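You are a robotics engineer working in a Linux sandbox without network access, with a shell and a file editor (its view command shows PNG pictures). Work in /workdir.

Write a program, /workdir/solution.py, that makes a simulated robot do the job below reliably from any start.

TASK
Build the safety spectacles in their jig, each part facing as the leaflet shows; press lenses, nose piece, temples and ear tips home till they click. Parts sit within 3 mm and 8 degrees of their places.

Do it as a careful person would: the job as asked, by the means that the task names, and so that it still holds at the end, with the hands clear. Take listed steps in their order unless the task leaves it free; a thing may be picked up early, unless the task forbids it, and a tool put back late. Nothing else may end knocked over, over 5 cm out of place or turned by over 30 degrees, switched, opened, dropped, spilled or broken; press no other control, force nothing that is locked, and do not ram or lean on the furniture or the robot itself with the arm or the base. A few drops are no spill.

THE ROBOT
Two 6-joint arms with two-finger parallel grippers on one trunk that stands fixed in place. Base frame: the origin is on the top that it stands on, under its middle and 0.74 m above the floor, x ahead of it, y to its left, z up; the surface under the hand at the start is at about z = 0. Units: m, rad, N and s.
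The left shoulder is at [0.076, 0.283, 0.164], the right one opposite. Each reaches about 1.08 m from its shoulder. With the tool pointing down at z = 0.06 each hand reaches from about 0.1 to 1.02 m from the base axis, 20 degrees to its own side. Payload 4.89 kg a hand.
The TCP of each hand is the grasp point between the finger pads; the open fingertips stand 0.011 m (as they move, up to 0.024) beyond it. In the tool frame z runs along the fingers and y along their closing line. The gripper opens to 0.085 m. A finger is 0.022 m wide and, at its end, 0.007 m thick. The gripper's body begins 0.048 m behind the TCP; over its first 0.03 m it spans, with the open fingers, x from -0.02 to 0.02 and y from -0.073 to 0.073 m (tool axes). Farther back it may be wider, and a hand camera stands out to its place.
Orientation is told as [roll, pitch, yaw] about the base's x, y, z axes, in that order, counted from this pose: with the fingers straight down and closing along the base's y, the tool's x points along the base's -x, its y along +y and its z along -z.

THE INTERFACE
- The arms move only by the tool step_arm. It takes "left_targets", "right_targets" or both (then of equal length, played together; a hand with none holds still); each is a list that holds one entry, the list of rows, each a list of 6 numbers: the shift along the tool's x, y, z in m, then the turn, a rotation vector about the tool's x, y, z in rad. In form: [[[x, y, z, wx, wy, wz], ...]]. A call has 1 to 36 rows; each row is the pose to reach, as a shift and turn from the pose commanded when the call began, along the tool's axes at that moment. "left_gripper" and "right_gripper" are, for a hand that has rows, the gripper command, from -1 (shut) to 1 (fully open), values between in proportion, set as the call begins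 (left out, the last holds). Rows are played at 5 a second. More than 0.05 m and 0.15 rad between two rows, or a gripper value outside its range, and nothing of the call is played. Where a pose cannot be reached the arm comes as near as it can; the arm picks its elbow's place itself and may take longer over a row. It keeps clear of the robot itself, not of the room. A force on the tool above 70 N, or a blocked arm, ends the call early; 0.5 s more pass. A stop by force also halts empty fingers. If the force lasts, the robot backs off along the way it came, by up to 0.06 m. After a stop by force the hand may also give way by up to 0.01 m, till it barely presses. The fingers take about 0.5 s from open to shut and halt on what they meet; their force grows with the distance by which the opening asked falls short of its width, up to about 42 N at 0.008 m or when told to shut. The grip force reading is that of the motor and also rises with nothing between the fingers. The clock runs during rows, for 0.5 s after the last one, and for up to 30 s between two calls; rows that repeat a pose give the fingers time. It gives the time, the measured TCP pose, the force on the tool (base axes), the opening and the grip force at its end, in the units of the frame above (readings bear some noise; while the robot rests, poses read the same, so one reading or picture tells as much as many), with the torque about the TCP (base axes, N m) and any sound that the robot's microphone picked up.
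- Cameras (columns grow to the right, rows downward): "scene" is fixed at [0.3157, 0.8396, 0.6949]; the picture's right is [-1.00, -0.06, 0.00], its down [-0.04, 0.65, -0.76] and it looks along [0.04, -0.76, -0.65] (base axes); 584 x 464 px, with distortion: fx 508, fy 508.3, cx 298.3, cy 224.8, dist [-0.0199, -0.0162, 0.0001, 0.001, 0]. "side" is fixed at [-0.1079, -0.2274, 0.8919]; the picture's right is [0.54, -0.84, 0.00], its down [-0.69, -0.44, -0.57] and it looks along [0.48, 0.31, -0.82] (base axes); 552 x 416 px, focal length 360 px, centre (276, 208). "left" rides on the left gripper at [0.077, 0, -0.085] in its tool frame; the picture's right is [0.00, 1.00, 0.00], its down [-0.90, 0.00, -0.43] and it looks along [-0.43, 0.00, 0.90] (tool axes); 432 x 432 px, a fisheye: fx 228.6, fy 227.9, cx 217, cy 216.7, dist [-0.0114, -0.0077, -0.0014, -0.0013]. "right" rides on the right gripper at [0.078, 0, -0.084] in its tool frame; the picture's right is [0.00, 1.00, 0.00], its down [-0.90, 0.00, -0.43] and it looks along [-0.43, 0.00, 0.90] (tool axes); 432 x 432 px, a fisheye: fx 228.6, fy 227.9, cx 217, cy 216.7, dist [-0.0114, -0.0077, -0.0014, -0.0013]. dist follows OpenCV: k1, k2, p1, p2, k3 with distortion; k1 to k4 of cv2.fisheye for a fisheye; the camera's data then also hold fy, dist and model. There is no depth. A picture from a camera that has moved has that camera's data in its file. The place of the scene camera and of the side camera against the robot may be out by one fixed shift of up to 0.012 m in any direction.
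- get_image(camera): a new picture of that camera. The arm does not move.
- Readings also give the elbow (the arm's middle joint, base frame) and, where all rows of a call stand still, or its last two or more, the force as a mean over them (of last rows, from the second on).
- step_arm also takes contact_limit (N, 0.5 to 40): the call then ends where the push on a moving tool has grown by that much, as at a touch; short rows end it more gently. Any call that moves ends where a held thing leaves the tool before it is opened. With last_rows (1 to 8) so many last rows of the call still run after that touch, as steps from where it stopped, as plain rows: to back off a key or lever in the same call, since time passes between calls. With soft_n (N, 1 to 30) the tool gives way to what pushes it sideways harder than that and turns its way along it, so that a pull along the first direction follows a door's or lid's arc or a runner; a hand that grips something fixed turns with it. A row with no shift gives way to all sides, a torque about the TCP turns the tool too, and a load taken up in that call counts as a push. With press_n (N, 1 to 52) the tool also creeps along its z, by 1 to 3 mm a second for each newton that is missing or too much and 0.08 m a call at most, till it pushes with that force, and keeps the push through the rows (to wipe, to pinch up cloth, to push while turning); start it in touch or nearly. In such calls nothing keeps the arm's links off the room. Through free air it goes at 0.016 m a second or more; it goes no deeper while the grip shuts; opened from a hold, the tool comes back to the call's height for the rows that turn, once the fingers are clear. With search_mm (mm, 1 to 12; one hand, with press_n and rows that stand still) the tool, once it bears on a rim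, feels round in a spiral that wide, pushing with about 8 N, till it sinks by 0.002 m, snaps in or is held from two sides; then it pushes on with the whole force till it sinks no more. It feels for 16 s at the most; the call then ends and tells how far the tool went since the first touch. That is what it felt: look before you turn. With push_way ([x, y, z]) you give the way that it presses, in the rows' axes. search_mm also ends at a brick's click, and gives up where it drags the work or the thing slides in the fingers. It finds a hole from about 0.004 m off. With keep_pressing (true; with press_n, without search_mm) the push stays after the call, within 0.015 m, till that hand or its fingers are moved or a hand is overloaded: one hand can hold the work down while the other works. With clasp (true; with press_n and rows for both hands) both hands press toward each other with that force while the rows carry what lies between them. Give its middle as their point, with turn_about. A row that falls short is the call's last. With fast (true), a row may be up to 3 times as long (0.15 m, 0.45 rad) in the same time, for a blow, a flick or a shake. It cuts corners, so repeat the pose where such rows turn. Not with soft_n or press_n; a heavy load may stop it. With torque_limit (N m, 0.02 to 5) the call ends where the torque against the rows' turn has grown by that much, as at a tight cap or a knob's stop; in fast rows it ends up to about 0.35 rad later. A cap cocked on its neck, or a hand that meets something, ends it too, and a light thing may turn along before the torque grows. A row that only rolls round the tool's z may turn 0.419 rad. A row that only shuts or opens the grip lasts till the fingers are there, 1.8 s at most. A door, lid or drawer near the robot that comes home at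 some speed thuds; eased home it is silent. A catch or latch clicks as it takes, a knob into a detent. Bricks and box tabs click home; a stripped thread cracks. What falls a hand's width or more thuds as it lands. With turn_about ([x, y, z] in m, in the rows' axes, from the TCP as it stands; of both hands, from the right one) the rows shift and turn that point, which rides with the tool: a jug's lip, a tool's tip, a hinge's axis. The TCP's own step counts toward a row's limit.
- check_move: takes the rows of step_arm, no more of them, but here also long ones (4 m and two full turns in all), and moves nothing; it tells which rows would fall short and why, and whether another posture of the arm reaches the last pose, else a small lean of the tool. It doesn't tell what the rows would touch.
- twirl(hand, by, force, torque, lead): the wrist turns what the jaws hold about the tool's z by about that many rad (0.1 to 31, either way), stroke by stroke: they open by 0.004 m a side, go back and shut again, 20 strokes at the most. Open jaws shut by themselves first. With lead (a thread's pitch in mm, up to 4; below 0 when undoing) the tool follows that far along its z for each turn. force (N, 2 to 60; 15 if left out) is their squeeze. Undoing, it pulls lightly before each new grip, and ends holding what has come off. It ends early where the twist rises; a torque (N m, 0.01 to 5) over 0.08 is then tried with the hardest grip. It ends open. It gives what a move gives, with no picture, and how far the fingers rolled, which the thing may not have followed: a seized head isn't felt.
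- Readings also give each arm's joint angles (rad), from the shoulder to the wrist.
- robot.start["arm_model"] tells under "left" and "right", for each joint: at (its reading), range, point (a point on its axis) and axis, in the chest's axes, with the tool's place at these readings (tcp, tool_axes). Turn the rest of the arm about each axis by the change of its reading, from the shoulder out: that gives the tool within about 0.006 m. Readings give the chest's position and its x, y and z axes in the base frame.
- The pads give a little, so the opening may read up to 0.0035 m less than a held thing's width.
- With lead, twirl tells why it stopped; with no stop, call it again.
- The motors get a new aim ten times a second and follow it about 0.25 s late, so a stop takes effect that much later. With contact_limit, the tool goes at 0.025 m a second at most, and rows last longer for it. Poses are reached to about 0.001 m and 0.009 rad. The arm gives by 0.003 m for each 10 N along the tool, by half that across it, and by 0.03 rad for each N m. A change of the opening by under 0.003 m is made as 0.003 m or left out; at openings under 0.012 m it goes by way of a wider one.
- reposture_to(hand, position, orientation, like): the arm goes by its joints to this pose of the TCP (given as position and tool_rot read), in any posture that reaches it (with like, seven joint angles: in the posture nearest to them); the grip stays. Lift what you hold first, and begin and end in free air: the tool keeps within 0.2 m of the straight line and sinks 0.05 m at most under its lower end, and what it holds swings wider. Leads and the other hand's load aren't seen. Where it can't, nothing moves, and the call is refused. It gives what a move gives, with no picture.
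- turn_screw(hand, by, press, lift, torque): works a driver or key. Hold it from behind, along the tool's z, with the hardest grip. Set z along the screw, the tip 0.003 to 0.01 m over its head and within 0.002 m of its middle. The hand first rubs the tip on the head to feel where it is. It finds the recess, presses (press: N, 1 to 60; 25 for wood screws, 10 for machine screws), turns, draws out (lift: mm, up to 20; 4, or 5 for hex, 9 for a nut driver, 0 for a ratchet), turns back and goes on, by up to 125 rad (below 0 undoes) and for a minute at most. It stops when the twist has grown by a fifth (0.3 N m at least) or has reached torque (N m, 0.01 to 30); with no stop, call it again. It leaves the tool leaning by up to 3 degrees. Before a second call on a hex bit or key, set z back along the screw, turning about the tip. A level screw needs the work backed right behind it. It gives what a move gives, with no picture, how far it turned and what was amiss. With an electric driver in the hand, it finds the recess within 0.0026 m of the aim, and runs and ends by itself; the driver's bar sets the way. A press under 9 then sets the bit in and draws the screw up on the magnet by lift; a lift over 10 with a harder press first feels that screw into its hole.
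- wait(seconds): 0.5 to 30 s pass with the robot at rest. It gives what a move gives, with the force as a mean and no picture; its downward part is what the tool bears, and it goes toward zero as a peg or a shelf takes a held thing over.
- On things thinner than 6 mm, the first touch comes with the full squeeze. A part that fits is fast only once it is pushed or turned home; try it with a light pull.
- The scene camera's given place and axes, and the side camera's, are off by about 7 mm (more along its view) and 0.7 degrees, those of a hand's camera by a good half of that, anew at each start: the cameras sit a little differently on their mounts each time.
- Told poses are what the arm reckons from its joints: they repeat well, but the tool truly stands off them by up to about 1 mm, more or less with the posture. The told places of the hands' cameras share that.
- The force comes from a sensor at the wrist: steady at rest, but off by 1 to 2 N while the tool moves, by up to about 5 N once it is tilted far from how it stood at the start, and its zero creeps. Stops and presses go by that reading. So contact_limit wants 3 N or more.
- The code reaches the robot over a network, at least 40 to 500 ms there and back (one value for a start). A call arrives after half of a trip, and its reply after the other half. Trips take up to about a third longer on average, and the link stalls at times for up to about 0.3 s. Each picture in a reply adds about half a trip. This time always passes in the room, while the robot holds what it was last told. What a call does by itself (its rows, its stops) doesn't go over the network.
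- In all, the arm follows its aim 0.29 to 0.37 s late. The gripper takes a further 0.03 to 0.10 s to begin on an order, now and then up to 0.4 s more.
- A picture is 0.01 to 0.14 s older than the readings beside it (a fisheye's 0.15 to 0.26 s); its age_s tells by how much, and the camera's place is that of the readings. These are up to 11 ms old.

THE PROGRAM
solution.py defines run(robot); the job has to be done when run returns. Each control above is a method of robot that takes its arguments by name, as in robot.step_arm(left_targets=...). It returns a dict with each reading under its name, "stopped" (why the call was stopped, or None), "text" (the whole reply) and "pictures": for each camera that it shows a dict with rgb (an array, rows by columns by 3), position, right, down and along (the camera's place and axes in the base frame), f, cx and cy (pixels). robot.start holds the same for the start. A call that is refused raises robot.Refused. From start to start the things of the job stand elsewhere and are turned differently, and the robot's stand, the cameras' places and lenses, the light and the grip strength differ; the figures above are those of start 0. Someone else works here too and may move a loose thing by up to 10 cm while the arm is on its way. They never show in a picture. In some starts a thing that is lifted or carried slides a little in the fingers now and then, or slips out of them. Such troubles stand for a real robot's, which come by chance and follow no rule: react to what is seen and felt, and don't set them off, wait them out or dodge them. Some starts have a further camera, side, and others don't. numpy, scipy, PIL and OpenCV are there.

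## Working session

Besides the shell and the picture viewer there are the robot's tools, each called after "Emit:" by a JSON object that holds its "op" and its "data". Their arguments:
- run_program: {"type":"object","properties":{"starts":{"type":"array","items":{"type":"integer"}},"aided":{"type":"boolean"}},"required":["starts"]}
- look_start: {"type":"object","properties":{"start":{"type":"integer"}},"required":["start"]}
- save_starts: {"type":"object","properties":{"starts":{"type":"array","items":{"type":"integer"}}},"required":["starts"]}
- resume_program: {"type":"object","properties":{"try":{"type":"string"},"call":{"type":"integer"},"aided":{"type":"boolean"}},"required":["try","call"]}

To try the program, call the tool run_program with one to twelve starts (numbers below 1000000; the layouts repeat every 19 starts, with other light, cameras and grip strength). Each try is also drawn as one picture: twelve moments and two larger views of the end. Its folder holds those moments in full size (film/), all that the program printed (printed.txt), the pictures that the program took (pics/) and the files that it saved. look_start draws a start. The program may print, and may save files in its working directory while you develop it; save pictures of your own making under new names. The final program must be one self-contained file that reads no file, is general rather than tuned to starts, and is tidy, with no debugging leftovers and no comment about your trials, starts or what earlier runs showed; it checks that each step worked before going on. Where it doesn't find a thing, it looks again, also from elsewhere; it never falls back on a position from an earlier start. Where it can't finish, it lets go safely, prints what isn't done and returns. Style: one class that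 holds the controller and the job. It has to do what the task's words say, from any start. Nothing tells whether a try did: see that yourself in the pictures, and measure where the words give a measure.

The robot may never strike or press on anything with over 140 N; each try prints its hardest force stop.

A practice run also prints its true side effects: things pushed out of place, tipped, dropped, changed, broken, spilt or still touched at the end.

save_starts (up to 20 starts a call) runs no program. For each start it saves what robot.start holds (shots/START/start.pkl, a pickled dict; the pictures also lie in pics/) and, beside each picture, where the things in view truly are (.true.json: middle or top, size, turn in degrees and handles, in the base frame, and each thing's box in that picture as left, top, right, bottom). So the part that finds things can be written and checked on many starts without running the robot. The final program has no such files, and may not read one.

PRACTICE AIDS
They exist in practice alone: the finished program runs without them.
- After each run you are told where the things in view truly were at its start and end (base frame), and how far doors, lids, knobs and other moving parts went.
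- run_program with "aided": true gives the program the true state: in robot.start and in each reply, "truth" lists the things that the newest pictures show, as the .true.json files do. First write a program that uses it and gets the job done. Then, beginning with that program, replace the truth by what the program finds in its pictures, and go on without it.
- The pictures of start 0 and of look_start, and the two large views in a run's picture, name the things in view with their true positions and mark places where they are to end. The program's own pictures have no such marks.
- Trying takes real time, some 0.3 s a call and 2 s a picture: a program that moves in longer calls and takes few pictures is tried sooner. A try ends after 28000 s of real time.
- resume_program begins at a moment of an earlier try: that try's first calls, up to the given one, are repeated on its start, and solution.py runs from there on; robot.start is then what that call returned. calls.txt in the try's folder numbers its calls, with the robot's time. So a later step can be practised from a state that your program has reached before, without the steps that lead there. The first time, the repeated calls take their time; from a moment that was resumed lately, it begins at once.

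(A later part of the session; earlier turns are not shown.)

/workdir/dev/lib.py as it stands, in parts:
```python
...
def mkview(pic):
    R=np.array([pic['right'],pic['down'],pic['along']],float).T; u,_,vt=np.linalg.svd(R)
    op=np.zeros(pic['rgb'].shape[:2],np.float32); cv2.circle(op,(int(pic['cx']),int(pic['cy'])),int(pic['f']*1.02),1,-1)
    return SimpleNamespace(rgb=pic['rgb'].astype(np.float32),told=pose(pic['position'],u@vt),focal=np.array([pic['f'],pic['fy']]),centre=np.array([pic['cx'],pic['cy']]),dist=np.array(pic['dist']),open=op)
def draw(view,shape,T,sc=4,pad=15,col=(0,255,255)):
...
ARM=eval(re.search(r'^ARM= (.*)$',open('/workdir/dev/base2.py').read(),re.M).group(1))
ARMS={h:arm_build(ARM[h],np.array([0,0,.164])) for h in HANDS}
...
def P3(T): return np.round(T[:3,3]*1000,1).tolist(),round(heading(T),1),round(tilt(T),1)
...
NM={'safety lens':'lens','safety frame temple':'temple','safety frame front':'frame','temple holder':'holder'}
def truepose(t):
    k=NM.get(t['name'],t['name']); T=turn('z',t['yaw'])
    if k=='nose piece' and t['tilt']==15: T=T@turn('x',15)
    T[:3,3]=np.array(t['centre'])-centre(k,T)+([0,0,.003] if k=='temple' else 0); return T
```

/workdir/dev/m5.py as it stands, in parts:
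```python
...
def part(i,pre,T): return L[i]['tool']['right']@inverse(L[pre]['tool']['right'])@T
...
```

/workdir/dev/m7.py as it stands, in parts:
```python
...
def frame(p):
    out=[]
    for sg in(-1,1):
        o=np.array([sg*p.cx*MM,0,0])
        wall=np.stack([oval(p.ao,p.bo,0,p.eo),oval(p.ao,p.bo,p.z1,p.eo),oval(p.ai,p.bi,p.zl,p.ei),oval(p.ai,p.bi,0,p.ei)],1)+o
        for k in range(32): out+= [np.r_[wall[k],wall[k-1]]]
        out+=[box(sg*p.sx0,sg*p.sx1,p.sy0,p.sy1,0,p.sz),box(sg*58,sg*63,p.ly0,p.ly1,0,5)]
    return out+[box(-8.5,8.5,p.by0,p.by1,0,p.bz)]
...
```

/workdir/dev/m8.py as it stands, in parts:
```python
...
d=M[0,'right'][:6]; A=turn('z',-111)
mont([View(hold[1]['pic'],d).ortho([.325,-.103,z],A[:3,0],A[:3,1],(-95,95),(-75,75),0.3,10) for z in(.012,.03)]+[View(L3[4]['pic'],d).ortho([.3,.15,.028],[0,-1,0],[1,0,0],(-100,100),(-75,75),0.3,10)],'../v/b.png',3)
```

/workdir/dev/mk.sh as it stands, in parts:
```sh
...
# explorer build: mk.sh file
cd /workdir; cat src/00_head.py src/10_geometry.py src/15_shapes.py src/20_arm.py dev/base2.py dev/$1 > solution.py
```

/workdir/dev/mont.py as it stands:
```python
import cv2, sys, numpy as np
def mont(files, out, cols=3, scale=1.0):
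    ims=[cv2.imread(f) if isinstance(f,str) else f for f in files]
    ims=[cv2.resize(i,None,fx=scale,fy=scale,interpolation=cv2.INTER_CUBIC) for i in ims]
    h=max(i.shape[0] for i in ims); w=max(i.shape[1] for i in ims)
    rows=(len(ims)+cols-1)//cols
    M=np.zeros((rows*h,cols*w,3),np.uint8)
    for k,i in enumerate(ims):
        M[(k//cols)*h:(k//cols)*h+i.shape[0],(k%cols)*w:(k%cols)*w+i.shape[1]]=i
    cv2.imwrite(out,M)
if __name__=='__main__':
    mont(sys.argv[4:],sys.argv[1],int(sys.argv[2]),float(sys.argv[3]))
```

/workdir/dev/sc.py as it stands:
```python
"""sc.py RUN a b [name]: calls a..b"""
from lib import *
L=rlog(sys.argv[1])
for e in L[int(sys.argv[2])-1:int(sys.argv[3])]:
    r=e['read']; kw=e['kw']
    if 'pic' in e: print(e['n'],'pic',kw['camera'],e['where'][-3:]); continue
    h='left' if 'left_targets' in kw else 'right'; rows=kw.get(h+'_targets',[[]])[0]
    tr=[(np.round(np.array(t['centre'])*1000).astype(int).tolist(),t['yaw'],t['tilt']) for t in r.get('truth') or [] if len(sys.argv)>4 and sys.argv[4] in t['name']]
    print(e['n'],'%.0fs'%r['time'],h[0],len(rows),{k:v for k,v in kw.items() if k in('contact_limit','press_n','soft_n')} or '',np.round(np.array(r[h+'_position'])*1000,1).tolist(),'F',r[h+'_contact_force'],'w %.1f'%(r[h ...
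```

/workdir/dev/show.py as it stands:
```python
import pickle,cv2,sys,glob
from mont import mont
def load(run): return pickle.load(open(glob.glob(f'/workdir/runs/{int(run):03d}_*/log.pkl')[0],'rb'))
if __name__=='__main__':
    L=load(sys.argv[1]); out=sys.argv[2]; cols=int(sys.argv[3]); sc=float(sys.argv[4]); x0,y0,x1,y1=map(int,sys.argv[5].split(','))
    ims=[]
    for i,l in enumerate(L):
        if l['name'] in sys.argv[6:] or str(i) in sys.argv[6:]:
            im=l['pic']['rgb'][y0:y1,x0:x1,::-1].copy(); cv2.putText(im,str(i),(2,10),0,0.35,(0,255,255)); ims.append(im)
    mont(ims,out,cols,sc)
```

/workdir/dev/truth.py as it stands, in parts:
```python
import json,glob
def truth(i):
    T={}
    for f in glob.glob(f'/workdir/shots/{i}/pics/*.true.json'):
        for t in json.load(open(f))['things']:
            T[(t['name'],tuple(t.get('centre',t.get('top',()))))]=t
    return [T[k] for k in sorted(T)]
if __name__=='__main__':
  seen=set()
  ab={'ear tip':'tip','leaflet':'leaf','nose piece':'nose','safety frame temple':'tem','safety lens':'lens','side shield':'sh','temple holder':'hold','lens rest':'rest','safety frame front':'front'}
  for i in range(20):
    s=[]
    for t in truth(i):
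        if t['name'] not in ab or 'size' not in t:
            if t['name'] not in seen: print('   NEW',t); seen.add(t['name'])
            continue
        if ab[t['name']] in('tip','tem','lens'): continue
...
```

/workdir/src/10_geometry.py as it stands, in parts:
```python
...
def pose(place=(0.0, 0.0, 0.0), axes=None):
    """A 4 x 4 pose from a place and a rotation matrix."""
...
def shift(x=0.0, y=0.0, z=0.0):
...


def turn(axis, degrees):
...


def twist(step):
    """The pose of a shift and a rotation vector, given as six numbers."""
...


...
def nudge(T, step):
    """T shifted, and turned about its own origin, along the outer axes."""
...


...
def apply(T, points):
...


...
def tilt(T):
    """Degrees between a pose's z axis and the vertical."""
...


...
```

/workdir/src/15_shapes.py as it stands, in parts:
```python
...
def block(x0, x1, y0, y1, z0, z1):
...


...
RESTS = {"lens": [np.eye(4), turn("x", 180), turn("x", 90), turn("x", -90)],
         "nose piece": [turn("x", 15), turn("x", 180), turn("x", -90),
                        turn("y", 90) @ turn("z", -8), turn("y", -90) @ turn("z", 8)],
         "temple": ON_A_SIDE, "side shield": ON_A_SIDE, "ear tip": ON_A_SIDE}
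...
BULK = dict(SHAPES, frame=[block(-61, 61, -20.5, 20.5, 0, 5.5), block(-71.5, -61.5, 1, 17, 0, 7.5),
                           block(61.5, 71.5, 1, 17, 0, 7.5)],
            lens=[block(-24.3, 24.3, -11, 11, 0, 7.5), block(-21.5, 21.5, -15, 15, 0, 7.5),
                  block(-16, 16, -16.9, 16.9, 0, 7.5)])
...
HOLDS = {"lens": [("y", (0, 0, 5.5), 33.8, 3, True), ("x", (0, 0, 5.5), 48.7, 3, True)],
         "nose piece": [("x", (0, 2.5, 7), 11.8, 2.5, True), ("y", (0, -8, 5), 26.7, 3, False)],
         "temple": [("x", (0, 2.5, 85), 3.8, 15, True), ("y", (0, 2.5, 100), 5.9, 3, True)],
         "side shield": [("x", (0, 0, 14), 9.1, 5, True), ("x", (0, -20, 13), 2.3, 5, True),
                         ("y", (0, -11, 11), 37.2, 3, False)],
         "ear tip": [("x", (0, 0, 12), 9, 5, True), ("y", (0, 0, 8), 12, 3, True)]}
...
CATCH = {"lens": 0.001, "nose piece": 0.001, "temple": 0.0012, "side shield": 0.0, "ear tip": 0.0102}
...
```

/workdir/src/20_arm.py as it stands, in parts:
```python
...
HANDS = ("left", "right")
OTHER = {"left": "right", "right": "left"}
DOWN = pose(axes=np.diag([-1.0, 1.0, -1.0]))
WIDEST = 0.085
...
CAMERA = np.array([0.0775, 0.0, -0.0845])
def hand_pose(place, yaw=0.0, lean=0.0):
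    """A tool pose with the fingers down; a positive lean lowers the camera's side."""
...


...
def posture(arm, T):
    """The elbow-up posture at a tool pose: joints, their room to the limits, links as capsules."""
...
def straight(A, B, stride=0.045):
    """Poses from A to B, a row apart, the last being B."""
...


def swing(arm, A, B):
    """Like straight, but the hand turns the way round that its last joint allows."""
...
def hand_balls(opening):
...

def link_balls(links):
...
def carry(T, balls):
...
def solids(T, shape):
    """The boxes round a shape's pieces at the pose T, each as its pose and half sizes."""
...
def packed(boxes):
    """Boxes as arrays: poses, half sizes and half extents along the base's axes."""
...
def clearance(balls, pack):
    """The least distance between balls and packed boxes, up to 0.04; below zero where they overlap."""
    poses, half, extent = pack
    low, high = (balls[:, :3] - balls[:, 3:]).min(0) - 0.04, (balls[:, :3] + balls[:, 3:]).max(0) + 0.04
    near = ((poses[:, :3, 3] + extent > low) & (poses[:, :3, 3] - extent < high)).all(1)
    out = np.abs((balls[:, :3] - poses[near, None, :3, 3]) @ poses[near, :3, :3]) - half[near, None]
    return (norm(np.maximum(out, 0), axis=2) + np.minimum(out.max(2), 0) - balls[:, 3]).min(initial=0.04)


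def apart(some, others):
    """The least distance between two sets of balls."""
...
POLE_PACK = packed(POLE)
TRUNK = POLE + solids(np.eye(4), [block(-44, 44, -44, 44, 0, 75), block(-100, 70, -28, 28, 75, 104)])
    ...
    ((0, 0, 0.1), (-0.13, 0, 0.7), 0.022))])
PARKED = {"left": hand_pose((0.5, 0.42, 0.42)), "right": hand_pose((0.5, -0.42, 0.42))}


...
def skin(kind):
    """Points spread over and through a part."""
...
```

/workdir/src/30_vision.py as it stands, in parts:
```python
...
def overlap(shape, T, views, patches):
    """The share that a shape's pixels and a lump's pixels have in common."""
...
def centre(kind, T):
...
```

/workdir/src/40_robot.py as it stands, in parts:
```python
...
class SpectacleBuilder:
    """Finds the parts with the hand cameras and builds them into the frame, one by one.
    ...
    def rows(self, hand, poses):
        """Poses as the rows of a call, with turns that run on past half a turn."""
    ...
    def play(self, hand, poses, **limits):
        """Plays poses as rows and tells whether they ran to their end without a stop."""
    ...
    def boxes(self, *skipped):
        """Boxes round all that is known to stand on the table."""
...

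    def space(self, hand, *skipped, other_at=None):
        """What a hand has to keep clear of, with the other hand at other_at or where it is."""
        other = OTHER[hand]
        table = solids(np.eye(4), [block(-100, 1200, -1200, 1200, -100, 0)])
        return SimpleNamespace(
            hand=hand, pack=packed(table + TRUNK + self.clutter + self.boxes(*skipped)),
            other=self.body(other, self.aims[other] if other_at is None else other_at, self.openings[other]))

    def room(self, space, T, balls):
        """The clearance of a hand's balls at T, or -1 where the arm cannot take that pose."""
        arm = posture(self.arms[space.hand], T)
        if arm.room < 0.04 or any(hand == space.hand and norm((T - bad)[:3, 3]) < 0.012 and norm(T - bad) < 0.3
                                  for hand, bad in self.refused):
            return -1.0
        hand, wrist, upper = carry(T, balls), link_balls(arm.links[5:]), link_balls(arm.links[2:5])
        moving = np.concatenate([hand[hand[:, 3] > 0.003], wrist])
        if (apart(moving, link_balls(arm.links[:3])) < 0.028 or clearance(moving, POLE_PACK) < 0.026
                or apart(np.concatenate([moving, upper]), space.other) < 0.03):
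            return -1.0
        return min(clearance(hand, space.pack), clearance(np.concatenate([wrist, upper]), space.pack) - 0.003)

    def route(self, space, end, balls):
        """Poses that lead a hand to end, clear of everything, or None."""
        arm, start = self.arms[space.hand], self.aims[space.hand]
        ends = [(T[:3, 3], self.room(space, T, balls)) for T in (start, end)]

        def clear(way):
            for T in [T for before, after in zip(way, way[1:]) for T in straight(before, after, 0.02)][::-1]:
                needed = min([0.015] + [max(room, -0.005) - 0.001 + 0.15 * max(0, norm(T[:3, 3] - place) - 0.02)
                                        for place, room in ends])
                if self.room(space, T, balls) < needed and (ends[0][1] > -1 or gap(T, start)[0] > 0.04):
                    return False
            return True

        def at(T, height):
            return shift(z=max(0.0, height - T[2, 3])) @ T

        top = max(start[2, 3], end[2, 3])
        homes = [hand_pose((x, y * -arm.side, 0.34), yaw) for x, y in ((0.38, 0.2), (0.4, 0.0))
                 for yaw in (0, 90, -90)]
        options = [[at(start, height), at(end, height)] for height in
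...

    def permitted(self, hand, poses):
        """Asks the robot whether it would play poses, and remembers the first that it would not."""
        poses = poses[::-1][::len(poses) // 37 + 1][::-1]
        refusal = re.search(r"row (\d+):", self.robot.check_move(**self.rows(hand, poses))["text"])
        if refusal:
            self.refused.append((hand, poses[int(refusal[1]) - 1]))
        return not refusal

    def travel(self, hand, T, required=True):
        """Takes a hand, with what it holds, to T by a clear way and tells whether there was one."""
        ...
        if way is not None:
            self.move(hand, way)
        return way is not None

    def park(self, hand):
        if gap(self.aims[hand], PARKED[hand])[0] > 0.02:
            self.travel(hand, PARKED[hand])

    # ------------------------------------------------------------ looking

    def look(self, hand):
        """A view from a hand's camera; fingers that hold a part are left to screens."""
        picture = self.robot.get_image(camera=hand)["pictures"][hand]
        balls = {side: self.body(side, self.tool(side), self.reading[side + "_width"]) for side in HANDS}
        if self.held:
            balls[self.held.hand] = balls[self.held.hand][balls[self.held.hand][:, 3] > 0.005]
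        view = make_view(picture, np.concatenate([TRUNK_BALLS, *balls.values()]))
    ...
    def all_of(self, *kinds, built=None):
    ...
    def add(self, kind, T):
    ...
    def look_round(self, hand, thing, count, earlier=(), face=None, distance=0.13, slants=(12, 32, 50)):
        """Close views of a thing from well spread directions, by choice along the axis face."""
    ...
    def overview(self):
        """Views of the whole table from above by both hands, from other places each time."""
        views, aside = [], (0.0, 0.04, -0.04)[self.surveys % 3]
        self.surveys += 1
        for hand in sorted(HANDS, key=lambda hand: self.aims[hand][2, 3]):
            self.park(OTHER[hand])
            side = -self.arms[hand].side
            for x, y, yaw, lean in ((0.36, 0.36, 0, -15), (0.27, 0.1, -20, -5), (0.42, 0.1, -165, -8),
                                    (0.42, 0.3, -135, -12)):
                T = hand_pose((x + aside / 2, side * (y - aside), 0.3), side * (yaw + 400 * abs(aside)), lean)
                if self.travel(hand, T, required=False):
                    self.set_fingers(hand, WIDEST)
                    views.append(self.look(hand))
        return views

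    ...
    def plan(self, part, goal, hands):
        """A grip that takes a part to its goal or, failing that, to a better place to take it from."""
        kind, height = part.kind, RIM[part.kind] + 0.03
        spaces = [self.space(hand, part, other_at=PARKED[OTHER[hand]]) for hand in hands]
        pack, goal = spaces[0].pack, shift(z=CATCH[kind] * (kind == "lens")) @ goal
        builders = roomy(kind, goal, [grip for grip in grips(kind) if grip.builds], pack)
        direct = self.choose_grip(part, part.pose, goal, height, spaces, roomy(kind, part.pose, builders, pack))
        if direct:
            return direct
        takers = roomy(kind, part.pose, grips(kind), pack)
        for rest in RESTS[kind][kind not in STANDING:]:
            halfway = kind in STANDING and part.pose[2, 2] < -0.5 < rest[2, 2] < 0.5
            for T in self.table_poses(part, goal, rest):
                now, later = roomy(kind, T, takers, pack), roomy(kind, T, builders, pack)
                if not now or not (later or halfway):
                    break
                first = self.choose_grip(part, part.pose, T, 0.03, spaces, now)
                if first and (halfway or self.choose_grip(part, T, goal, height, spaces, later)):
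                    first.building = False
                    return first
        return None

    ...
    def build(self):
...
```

```bash
cd /workdir/dev; python sc.py 020_start1 141 153 | cut -c1-140; python - <<'E'
from lib import *
print(ARMS['left']); print(ARMS['right'].ranges)
E
```

```text
141 283s l 17 {'contact_limit': 4} [300.1, -86.6, 60.6] F [-0.6, 0.7, 1.4] w 33.9 stopped in row 9 (left hand): the force   
142 284s l 3  [300.0, -86.6, 60.5] F [-1.0, 0.3, 0.9] w 40.9   
143 286s l 4  [299.9, -86.0, 75.4] F [-0.1, 0.8, 0.5] w 40.9   
144 288s l 3  [300.0, -86.0, 75.4] F [-0.4, 0.4, 0.5] w 0.0   
145 289s l 3  [300.0, -81.0, 70.9] F [0.5, 0.6, 0.8] w 0.0   
146 293s l 17 {'contact_limit': 4} [299.9, -81.0, 62.0] F [0.0, 0.9, 1.1] w 0.0 stopped in row 13 (left hand): the force  
147 294s l 4  [300.1, -81.3, 61.5] F [-2.7, 5.3, 16.0] w 0.0   
148 296s l 3  [300.1, -81.3, 61.2] F [-4.5, 7.2, 23.6] w 0.0   
149 297s l 3  [300.1, -81.3, 61.1] F [-6.3, 9.3, 31.3] w 0.0   
150 299s l 3  [300.2, -81.3, 61.1] F [-6.7, 11.4, 38.1] w 0.0   
151 301s l 3  [300.3, -81.2, 61.4] F [0.3, 0.1, 2.3] w 0.0 stopped in row 3 (left hand): the force   
152 302s l 1  [299.7, -81.0, 61.5] F [-1.0, 0.4, 2.8] w 0.0   
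153 304s l 6  [299.4, -80.4, 101.3] F [-0.2, 0.2, 0.1] w 0.0   
namespace(base=array([0.06 , 0.42 , 0.164]), side=np.float64(-1.0), ranges=array([[-2.96706,  2.96706],
       [-1.65806,  1.95477],
       [ 0.03491,  2.86234],
       [-1.15192,  4.76475],
       [-2.96706,  2.96706],
       [-3.05433,  3.05433]]), upper=np.float64(0.42503695764401955), fore=np.float64(0.39202112521230054), shoulder=np.float64(0.13803423), offset=np.float64(0.13400939999999997), wrist=np.float64(0.09995775366313009), hand=np.float64(0.242017201333875))
[[-2.96706  2.96706]
 [-1.65806  1.95477]
 [ 0.03491  2.86234]
 [-1.15192  4.76475]
 [-2.96706  2.96706]
 [-3.05433  3.05433]]
```

```bash
cd /workdir/dev; cat > fm.py <<'E'
from lib import *
arm=ARMS; balls=hand_balls(0.016)
def selfroom(h,T,other):
    a=posture(arm[h],T)
    if a.room<0.04: return -1
    hand,wrist,upper=carry(T,balls),link_balls(a.links[5:]),link_balls(a.links[2:5])
    mv=np.concatenate([hand[hand[:,3]>.003],wrist])
    return min(apart(mv,link_balls(a.links[:3]))-.028,clearance(mv,POLE_PACK)-.026,apart(np.concatenate([mv,upper]),other)-.03,clearance(mv,packed(TRUNK))-.003)
def body(h,T): return np.concatenate([link_balls(posture(arm[h],T).links),carry(T,hand_balls(.085))])
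xs=np.arange(.10,.36,.04); ys=np.arange(-.40,.0,.04)
def table(h,park):
    o=body(OTHER[h],park); rows=[]
    for x in xs: rows.append(''.join('%3d'%sum(all(selfroom(h,hand_pose((x,y,z),yaw),o)>0 for z in(.03,.08)) for yaw in range(0,360,30)) for y in ys))
    return rows
cols=[table('right',PARKED['left'])]
P=[(0.5,-.42,.42),(0.42,-.3,.42),(0.42,-.2,.5),(0.3,-.3,.55),(0.45,-.1,.55)]
for p in P: cols.append(table('left',hand_pose(p))); print(p,np.round(np.degrees(posture(arm['right'],hand_pose(p)).joints)))
for i,x in enumerate(xs): print('%.2f'%x,' |'.join(c[i] for c in cols))
t0=time.time(); o=body('right',PARKED['right'])
for _ in range(100): selfroom('left',hand_pose((.3,0,.1)),o)
print((time.time()-t0)*10,'ms',len(balls))
E
python fm.py
```

```text
(0.5, -0.42, 0.42) [-18.  -9.  87.  79.  90. -18.]
(0.42, -0.3, 0.42) [ -2. -17.  94.  76.  90.  -2.]
(0.42, -0.2, 0.5) [13. -8. 74. 66. 90. 13.]
(0.3, -0.3, 0.55) [ -3. -25.  77.  52.  90.  -3.]
(0.45, -0.1, 0.55) [24.  7. 51. 58. 90. 24.]
0.10   0  0  0  0  0  0 12 11  7  0 |  0  0  0  0  0  0  0  3  6  0 |  0  0  0  0  0  0  0  4  6  0 |  0  0  0  0  0  0  0  7  7  0 |  0  0  0  0  0  0  0  4  6  0 |  0  0  0  0  0  0  5 11  7  0
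0.14   0  0  0  0  0  0 12 12 11  9 |  0  0  0  0  0  0  0  5 10  9 |  0  0  0  0  0  0  0  7 11  9 |  0  0  0  0  0  0  5 10 11  9 |  0  0  0  0  0  0  0  7 10  9 |  0  0  0  0  0  7 10 12 11  9
0.18   0  0  0  0  0  0 12 12 12 11 |  0  0  0  0  0  0  0  6 11 11 |  0  0  0  0  0  0  5  9 11 11 |  0  0  2  2  4  8 10 11 11 11 |  0  0  0  0  0  0  4  9 11 11 |  0  0  3  9  9 11 11 11 11 11
0.22   0  0  0  0  0 11 11 12 12 12 |  0  0  0  0  0  0  5  9 11 11 |  3  3  3  3  4  8  9 11 11 11 |  5  6  9  9 11 11 11 11 11 11 |  3  3  3  3  4  7  9 11 11 11 |  5  7  9 11 11 11 11 11 11 11
0.26   0  0  0  0 12 12 11 11 12 12 |  0  8  3  4  5  8  9 11 11 12 | 10 11 10 10 10 11 11 11 11 12 | 10 11 11 11 11 11 11 11 11 12 | 10 11 10 10 10 11 11 11 11 12 | 10 11 11 11 11 11 11 11 11 12
0.30   0  0 12 11 12 12 11 11 11 12 | 11 11 11 10 10 11 11 11 12 12 | 11 11 11 11 11 11 11 11 12 12 | 11 11 11 11 11 11 11 11 12 12 | 11 11 11 11 11 11 11 11 12 12 | 11 11 11 11 11 11 11 11 12 12
0.34  11 12 11 11 12 12 12 11 11 11 | 11 11 11 11 11 11 12 12 12 12 | 11 11 11 11 11 11 12 12 12 12 | 11 11 11 11 11 11 12 12 12 12 | 11 11 11 11 11 11 12 12 12 12 | 11 11 11 11 11 11 12 12 12 12
4.455873966217041 ms 678
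```

```bash
cd /workdir/dev; python - <<'E'
from lib import *
import glob,json
C=[]
for s in range(20):
    for c in ('scene','side'):
        f=glob.glob('/workdir/shots/%d/pics/*%s.json'%(s,c))
        if f: d=json.load(open(f[0])); C.append((d['along'][2],s,c,d['position'],d['along']))
C.sort(reverse=True)
for c in C[:8]: print(c)
ims=[]
for _,s,c,*_r in C[:6]:
    im=cv2.imread(glob.glob('/workdir/shots/%d/pics/*%s.png'%(s,c))[0]); im=cv2.resize(im,(520,400)); cv2.putText(im,'%d %s'%(s,c),(5,20),0,.6,(255,255,255),2); ims.append(im)
mont(ims,'../v/b.png',3)
E
```

```text
(-0.5405, 1, 'scene', [-0.2668, -1.4213, 1.112], [0.3382, 0.7704, -0.5405])
(-0.5432, 6, 'side', [0.2481, -1.0621, 0.7835], [0.1614, 0.824, -0.5432])
(-0.5517, 6, 'scene', [0.0649, 0.7403, 0.6142], [0.4294, -0.715, -0.5517])
(-0.5771, 14, 'side', [-0.0012, -0.7879, 0.6622], [0.4024, 0.7107, -0.5771])
(-0.6046, 1, 'side', [0.9628, -0.4023, 0.6988], [-0.739, 0.2972, -0.6046])
(-0.6141, 3, 'scene', [0.2027, 0.667, 0.622], [0.1687, -0.771, -0.6141])
(-0.6151, 8, 'side', [-0.2528, 0.8918, 0.9789], [0.3562, -0.7034, -0.6151])
(-0.6153, 8, 'scene', [1.2532, -0.3442, 0.9789], [-0.757, 0.2201, -0.6153])
```

View /workdir/v/b.png

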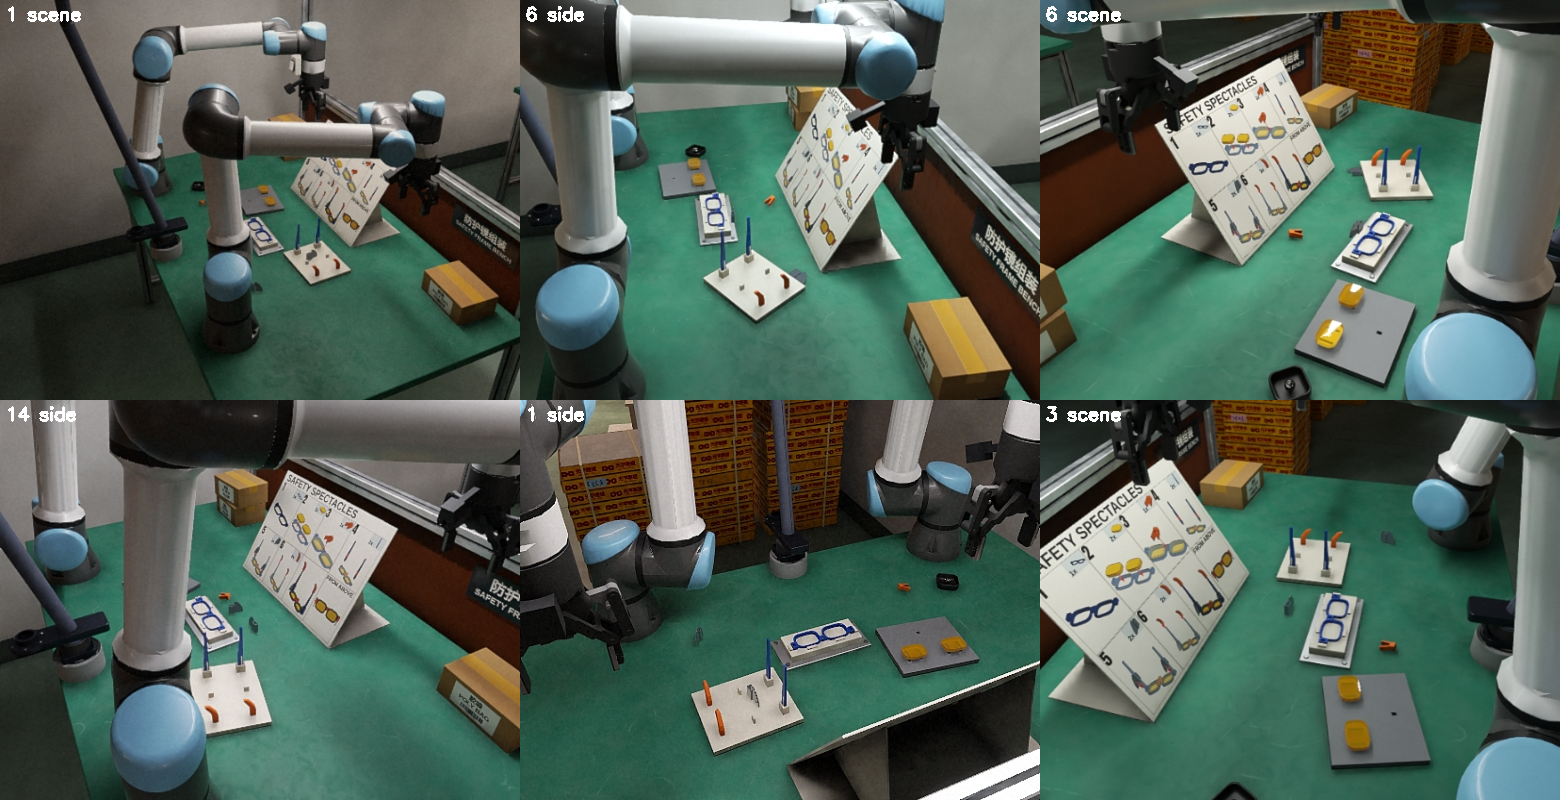

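View /workdir/runs/020_start1/film.png

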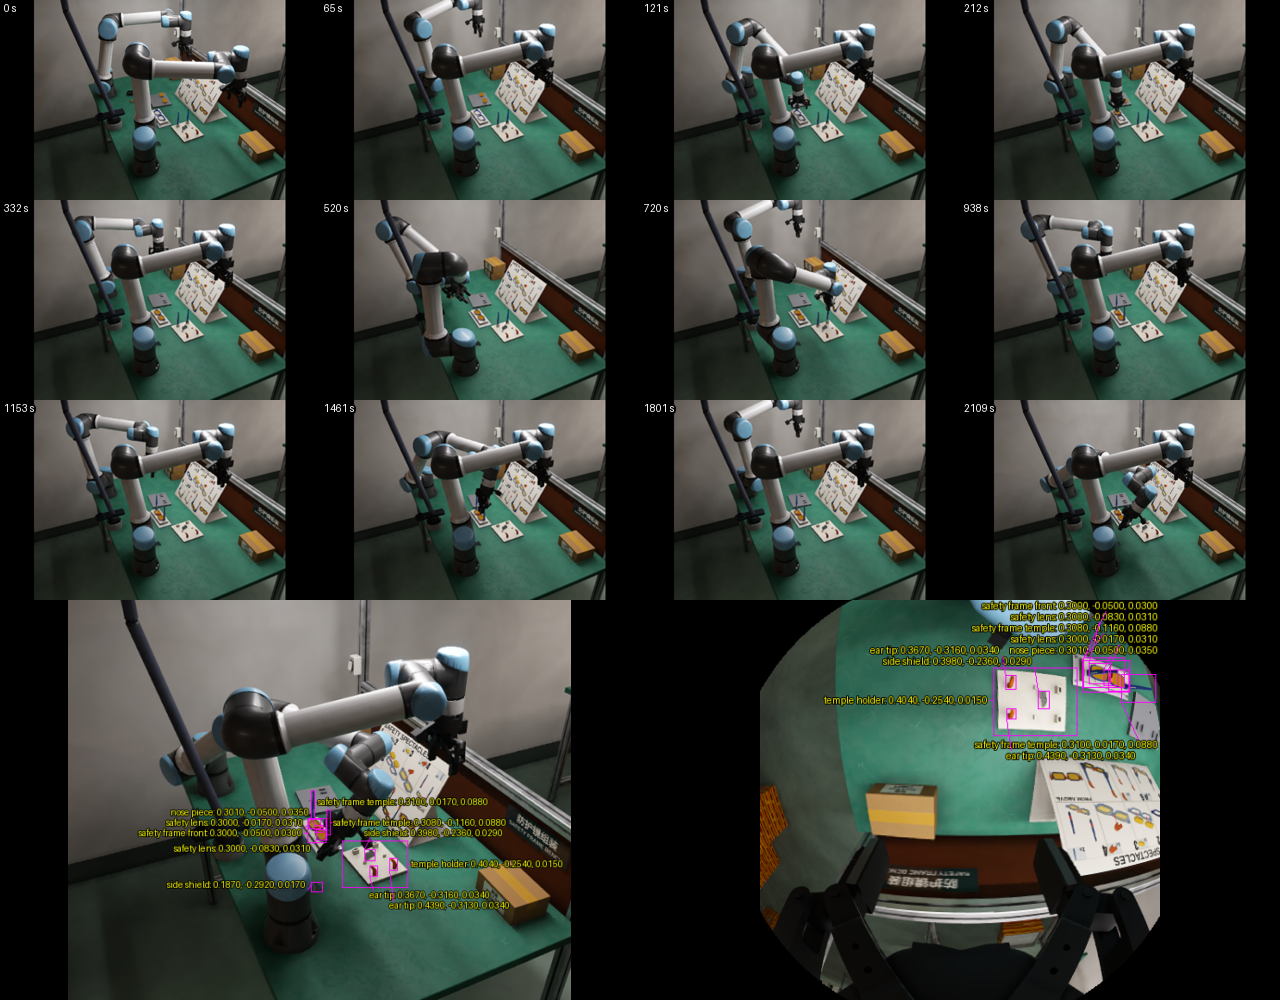

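```bash
cd /workdir/dev; sed -i 's/^P=.*/P=[(0.35,-.12,.55),(0.3,-.1,.55),(0.3,-.05,.58),(0.25,-.1,.58)]/; s/^xs=.*/xs=np.arange(.12,.26,.02); ys=np.arange(-.40,-.05,.04)/' fm.py; python fm.py
```

```text
(0.35, -0.12, 0.55) [27. -5. 64. 58. 90. 27.]
(0.3, -0.1, 0.55) [34. -8. 66. 58. 90. 34.]
(0.3, -0.05, 0.58) [39.  1. 53. 54. 90. 39.]
(0.25, -0.1, 0.58) [38. -9. 61. 53. 90. 38.]
0.12   0  0  0  0  0  0 12 11 10 |  0  0  0  0  0  3 10 12 11 |  0  0  0  0  3  9 11 12 11 |  0  0  0  0  4 10 12 12 11 |  0  0  0  0  4 10 12 12 11
0.14   0  0  0  0  0  0 12 12 11 |  0  0  0  0  3  9 11 12 11 |  0  0  0  2  7 10 12 12 11 |  0  0  0  2  9 12 12 12 11 |  0  0  0  2  9 12 12 12 11
0.16   0  0  0  0  0  0 12 12 12 |  0  0  0  3  9 11 11 11 11 |  0  0  0  4  9 12 11 11 11 |  0  0  0  6 10 12 11 11 11 |  0  0  0  4 10 12 11 11 11
0.18   0  0  0  0  0  0 12 12 12 |  0  0  3  9 10 11 11 11 11 |  0  0  3  9 12 11 11 11 11 |  0  0  5 10 12 11 11 11 11 |  0  0  5  9 12 11 11 11 11
0.20   0  0  0  0  0 11 11 12 12 |  0  3  7  9 11 11 11 11 11 |  0  3  7 10 11 11 11 11 11 |  0  3  7 10 11 11 11 11 11 |  0  3  7 10 11 11 11 11 11
0.22   0  0  0  0  0 11 11 12 12 |  5  7  9 11 11 11 11 11 11 |  5  7 10 11 11 11 11 11 11 |  5  7 10 11 11 11 11 11 11 |  5  7 10 11 11 11 11 11 11
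0.24   0  0  0  0  0 12 11 11 12 | 10 10 11 11 11 11 11 11 11 | 10 10 11 11 11 11 11 11 11 | 10 10 11 11 11 11 11 11 11 | 10 10 11 11 11 11 11 11 11
0.26   0  0  0  0 12 12 11 11 12 | 10 11 11 11 11 11 11 11 11 | 10 11 11 11 11 11 11 11 11 | 10 11 11 11 11 11 11 11 11 | 10 11 11 11 11 11 11 11 11
6.672389507293701 ms 678
```

```bash
cd /workdir; cp src/40_robot.py dev/40_v2.py; python - <<'E'
def sub(f,a,b,cnt=1):
    s=open(f).read(); assert s.count(a)>=1,(f,a[:60]); assert cnt!=1 or s.count(a)==1,(a[:60],s.count(a)); open(f,'w').write(s.replace(a,b))
def between(f,a,b,new):
    s=open(f).read(); i=s.index(a); j=s.index(b,i); open(f,'w').write(s[:i]+new+s[j:])
A,V,R,S='src/20_arm.py','src/30_vision.py','src/40_robot.py','src/15_shapes.py'
sub(A,'''PARKED = {"left": hand_pose((0.5, 0.42, 0.42)), "right": hand_pose((0.5, -0.42, 0.42))}
''','''PARKED = {"left": hand_pose((0.47, 0.4, 0.42)), "right": hand_pose((0.47, -0.4, 0.42))}
# Raised and turned inward, an arm has its shoulder out of the way of what lies by its foot.
TUCKED = {"left": hand_pose((0.3, 0.1, 0.55)), "right": hand_pose((0.3, -0.1, 0.55))}
''')
sub(A,'''up to 0.04; below zero where they overlap."""''','''up to 0.04; below zero where they overlap."""''')
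between(R,'    def space(self, hand','    def permitted','''    def space(self, hand, *skipped, other_at=None):
        """What a hand has to keep clear of, with the other hand at other_at or where it is."""
        other = OTHER[hand]
        table = solids(np.eye(4), [block(-100, 1200, -1200, 1200, -100, 0)])
        return SimpleNamespace(
            hand=hand, pack=packed(table + TRUNK + self.clutter + self.boxes(*skipped)),
            other=self.body(other, self.aims[other] if other_at is None else other_at, self.openings[other]))

    def room(self, space, T, balls):
        """How much nearer to anything a hand's balls at T and its arm might be; below zero if too near."""
        arm = posture(self.arms[space.hand], T)
        if arm.room < 0 or any(hand == space.hand and norm((T - bad)[:3, 3]) < 0.012 and norm(T - bad) < 0.3
                               for hand, bad in self.refused):
            return -0.05
        hand, wrist, upper = carry(T, balls), link_balls(arm.links[5:]), link_balls(arm.links[2:5])
        moving = np.concatenate([hand[hand[:, 3] > 0.005], wrist])
        return min(clearance(hand, space.pack), clearance(np.concatenate([wrist, upper]), space.pack) - 0.003,
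                   apart(moving, link_balls(arm.links[:3])) - 0.028, clearance(moving, POLE_PACK) - 0.026,
                   apart(np.concatenate([moving, upper]), space.other) - 0.03, 0.2 * (arm.room - 0.04))

    def route(self, space, end, balls):
        """Poses that lead a hand to end, clear of everything and permitted by the robot, or None."""
        arm, start = self.arms[space.hand], self.aims[space.hand]
        ends = [(T[:3, 3], self.room(space, T, balls)) for T in (start, end)]

        def needed(T):
            return min([0.012] + [room - 0.001 + max(0.12, -12 * room) * max(0, norm(T[:3, 3] - place) - 0.02)
                                  for place, room in ends])

        def through(*stops):
            way = [stops[0]]
            for stop in stops[1:]:
                if max(gap(way[-1], stop)) > 1e-4:
                    way += swing(arm, way[-1], stop)[:-1] + [stop]
            fine = [T for before, after in zip(way, way[1:]) for T in straight(before, after, 0.02)]
            clear = all(self.room(space, T, balls) >= needed(T) for first in (2, 0, 1, 3) for T in fine[first::4])
            return way if clear else None

        def ways():
            top = max(start[2, 3], end[2, 3])
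            for height in (top, top + 0.04, top + 0.09, max(top, 0.26), max(top, 0.34)):
                yield through(start, *(shift(z=height - T[2, 3]) @ T for T in (start, end)), end)
            random, trees = np.random.default_rng(len(self.refused)), ([[start]], [[end]])
            for side in (0, 1) * 100:
                branch = trees[side][-1 - int(len(trees[side]) * random.random() ** 2)]
                outward = (0.36, -0.15 * arm.side, 0.3) - branch[-1][:3, 3]
                step = [*(random.normal(0, 0.04, 3) + 0.6 * random.random() * outward),
                        *random.normal(0, 0.25, 3) * random.integers(2)]
                if leg := through(branch[-1], nudge(branch[-1], step)):
                    trees[side].append(branch + leg[1:])
                    other = min(trees[1 - side], key=lambda way: norm(way[-1] - leg[-1]) - 0.02 * len(way))
                    if link := through(leg[-1], other[-1]):
                        yield (trees[side][-1] + link[1:] + other[-2::-1])[::1 - 2 * side]

        if ends[1][1] < -0.002:
            return None
        found = (way[1:] or [end] for way in ways() if way)
        return next((way for way in itertools.islice(found, 6) if self.permitted(space.hand, way)), None)

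''')
between(R,'    def park(self, hand):','    # ------------------------------------------------------------ looking','''    def parking(self, hand, part=None):
        """Where a hand waits while the other one deals with a part."""
        near = part and norm((centre(part.kind, part.pose) - self.arms[hand].base)[:2]) < 0.33
        return (TUCKED if near else PARKED)[hand]

    def park(self, hand, part=None):
        T = self.parking(hand, part)
        if gap(self.aims[hand], T)[0] > 0.02 and not self.travel(hand, T, required=False):
            self.travel(OTHER[hand], PARKED[OTHER[hand]])
            self.travel(hand, T)

''')
sub(R,"other_at=PARKED[OTHER[hand]])","other_at=self.parking(OTHER[hand], part))")
sub(R,'''                self.park(OTHER[hand])
                looker, views''','''                self.park(OTHER[hand], part)
                looker, views''')
E
cd dev; cat > hx.py <<'E'
"""kinematic harness: hx.py layouts... (rN = random variant)"""
from lib import *
from truth import truth
import os
VERB=os.environ.get('V')
class Fake:
    Refused=KeyError
    def __init__(s):
        s.T={'left':hand_pose((.6,.35,.35)),'right':hand_pose((.55,-.14,.35))}; s.w={h:.085 for h in HANDS}; s.rows=0; s.calls=0
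        s.start=dict(s.read(),arm_model=ARM); s.start['chest position']=[0,0,.164]
    def read(s):
        r=dict(stopped=None,text='')
        for h in HANDS: r[h+'_position']=s.T[h][:3,3]; r[h+'_tool_rot']=Rotation.from_matrix((s.T[h]@DOWN)[:3,:3]).as_euler('xyz'); r[h+'_width']=s.w[h]; r[h+'_contact_force']=[0,0,0]
        return r
    def step_arm(s,**k):
        h='left' if 'left_targets' in k else 'right'; rows=k[h+'_targets'][0]; s.T[h]=s.T[h]@twist(np.array(rows[-1])); s.rows+=len(rows); s.calls+=1
        s.w[h]=(k[h+'_gripper']+1)/2*WIDEST
        if s.w[h]<1e-6: s.w[h]=s.b.curw
        return s.read()
    def check_move(s,**k): s.calls+=1; return dict(text='')
def layout(i):
    T=truth(i); g=lambda n:[t for t in T if t['name']==n]; out=[]
    f=g('safety frame front'); c=f[0]['centre'] if f else np.add(g('sealed poly bag box')[0]['centre'],[-.38,.52,0])
    F=shift(c[0],c[1],.026)@turn('z',-90); out+=[('frame',F),('jig',F@shift(z=-.026))]
    l=g('leaflet')[0]; out.append(('leaflet',pose([*l['centre'][:2],0])@turn('z',l['yaw'])@shift(y=-.095)@turn('x',-27)))
    for n,k,loc in (('safety lens','lens rest',(0,.031)),('safety frame temple','holder',(-.06,.002))):
        ts=g(n); m=np.mean([t['centre'] for t in ts],0); out.append((k,pose([*m[:2],0])@turn('z',ts[0]['yaw'])@shift(-loc[0],-loc[1])))
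    for n in ('safety lens','safety frame temple','ear tip','nose piece','side shield'):
        for t in g(n):
            k=NM.get(n,n); P=truepose(t)
            if k=='side shield' and t['tilt']>45: P=turn('z',t['yaw'])@turn('y',90); P[:3,3]=np.array([*t['centre'][:2],.0046])-centre(k,P)
            if k=='nose piece': P=truepose(dict(t,tilt=15,centre=[*t['centre'][:2],.0062]))
            out.append((k,P))
    return out
def randomise(out,seed,kinds=('side shield','nose piece'),lying=0.15):
    rg=np.random.default_rng(seed); keep=[o for o in out if o[0] not in kinds]
    for k,_ in [o for o in out if o[0] in kinds]:
        while True:
            rest=RESTS[k][rg.integers(1,len(RESTS[k]))] if (rg.random()<lying and (k!='nose piece' or lying>.5)) or k in('temple','ear tip') else RESTS[k][0]
            P=turn('z',rg.uniform(-180,180))@rest; p=np.array([rg.uniform(.1,.46),rg.uniform(-.35,.3),0]); P[:3,3]=(p-centre(k,P))*[1,1,0]; P=shift(z=-apply(P,skin(k))[:,2].min())@P
            pk=packed(TRUNK+[b for kk,T in keep for b in solids(T,BULK[kk])])
            if clearance(np.pad(apply(P,skin(k)),((0,0),(0,1))),pk)>.004 and min(norm((p-a.base)[:2]) for a in ARMS.values())>.14: keep.append((k,P)); break
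    return keep
class B(SpectacleBuilder):
    curw=0.01
    def note(s,tag,a=None,part=None,**m):
        if tag=='plan': s.curw=a.width; s.out.append('%s%s%s%d/%d%s'%(part.kind[:4],':',a.hand[0],180-tilt(part.pose@a.tool),180-tilt(a.end@a.tool),'' if a.building else '(VIA)')+('^' if getattr(a,'short',0) else ''))
        if tag=='trouble': s.out.append('####'+str(a)); s.bad+=1
        if VERB and tag in('plan','trouble'): print('   ',s.out[-1],part and P3(part.pose),'%.1f'%(time.time()-s.t0))
        if s.bad>1: raise StopIteration
    def look(s,hand): s.pics+=1; return SimpleNamespace(camera=s.aims[hand]@pose(CAMERA),hand=hand)
    def get_bearings(s):
        s.overview()
        for k,T in s.lay: s.add(k,T)
        s.frame,s.jig=s.things[:2]; s.clutter=[]; s.clutter=s.backdrop() if hasattr(s,'backdrop') else []
        for h in HANDS[::-1]: s.park(OTHER[h]); s.look_round(h,s.frame,4,distance=.125)
    def take_stock(s,v): pass
    def search(s,kind,views,low,high,step,skipped=None):
        if len(views)<2: s.out.append('views%d'%len(views))
        return [(1.,skipped.pose)] if len(views)>1 else []
    def refine(s,*a): pass
    def fit_frame(s,v): return s.frame.pose
    def fit_held(s,*a,**k): return SimpleNamespace(pose=s.held.part.pose,support=1.,count=100)
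    def press(s,*a,**k): s.snapped=True; return True
    def feel(s,hand,T,stride,force=4): s.play(hand,straight(s.aims[hand],T,stride)); return False
    def grope(s,goal,*a,**k): s.play(s.held.hand,[shift(z=CATCH[s.held.part.kind] if s.held.part.kind!='side shield' else .1)@goal]); return True
    def set_down(s,T):
        p=s.held; SpectacleBuilder.set_down(s,T); p.part.pose=T
def fit(shape,colour,T,*a,**k): return SimpleNamespace(pose=T,support=1.,count=100)
import lib; lib.fit=fit
def go(lay,name):
    r=Fake(); b=B(r); r.b=b; b.lay=lay; b.out=[]; b.bad=0; b.pics=0; b.t0=time.time()
    import io,contextlib
    try:
        with contextlib.redirect_stdout(sys.stdout if VERB else io.StringIO()): b.build()
    except StopIteration: pass
    n=len(b.all_of(*HOLDS,built=True))
    print(name,'OK ' if n==9 and not b.bad else 'BAD',n,'rows',r.rows,'calls',r.calls,'pics',b.pics,'cpu %.0f'%(time.time()-b.t0),' '.join(b.out),flush=True); return b
if __name__=='__main__':
    for a in sys.argv[1:]:
        if a[0]=='r': go(randomise(layout(int(a[1:])%19),int(a[1:])),a)
        elif a[0]=='d': n=int(a[1:]); go(randomise(layout(n%19),n,('lens','nose piece','temple','ear tip')[n%4:][:1],1.),a)
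        else: go(layout(int(a)),a)
E
python - <<'E'
from hx import *
for i in range(19):
    try: L=layout(i); print(i,[(k,P3(T)[0][:2]) for k,T in L[:5:2]])
    except Exception as e: print(i,'ERR',e)
E
```

```text
0 [('frame', [300.0, 150.0]), ('leaflet', [460.1, 68.3]), ('holder', [325.6, -103.3])]
1 [('frame', [300.0, -50.0]), ('leaflet', [538.0, -20.7]), ('holder', [404.1, -254.5])]
2 [('frame', [250.0, 50.0]), ('leaflet', [468.1, 14.0]), ('holder', [280.1, -190.5])]
3 [('frame', [300.0, 0.0]), ('leaflet', [524.1, 69.0]), ('holder', [382.1, -218.0])]
4 [('frame', [200.0, 100.0]), ('leaflet', [437.5, 74.9]), ('holder', [185.6, -156.0])]
5 [('frame', [200.0, 50.0]), ('leaflet', [406.1, -20.0]), ('holder', [202.2, -228.5])]
6 [('frame', [300.0, 50.0]), ('leaflet', [500.1, 19.0]), ('holder', [360.0, -204.9])]
7 [('frame', [300.0, 100.0]), ('leaflet', [460.0, 90.3]), ('holder', [292.5, -148.2])]
8 [('frame', [250.0, 50.0]), ('leaflet', [429.0, 90.0]), ('holder', [159.0, -208.0])]
9 [('frame', [300.0, 0.0]), ('leaflet', [501.1, -3.3]), ('holder', [245.4, -251.5])]
10 [('frame', [300.0, 50.0]), ('leaflet', [492.1, 30.7]), ('holder', [373.5, -174.0])]
11 [('frame', [250.0, 0.0]), ('leaflet', [439.6, 143.4]), ('holder', [271.0, -230.0])]
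12 [('frame', [250.0, 0.0]), ('leaflet', [423.0, -88.0]), ('holder', [253.7, -230.5])]
13 [('frame', [300.0, 100.0]), ('leaflet', [515.1, 62.7]), ('holder', [207.8, -115.6])]
14 [('frame', [300.0, 0.0]), ('leaflet', [505.0, -13.0]), ('holder', [240.0, -239.6])]
15 [('frame', [300.0, 0.0]), ('leaflet', [542.0, -18.3]), ('holder', [190.4, -242.1])]
16 [('frame', [300.0, 100.0]), ('leaflet', [504.1, 202.7]), ('holder', [339.0, -118.6])]
17 [('frame', [250.0, 0.0]), ('leaflet', [474.4, -5.4]), ('holder', [245.5, -259.7])]
18 [('frame', [300.0, 0.0]), ('leaflet', [503.4, 113.5]), ('holder', [349.9, -248.1])]
```

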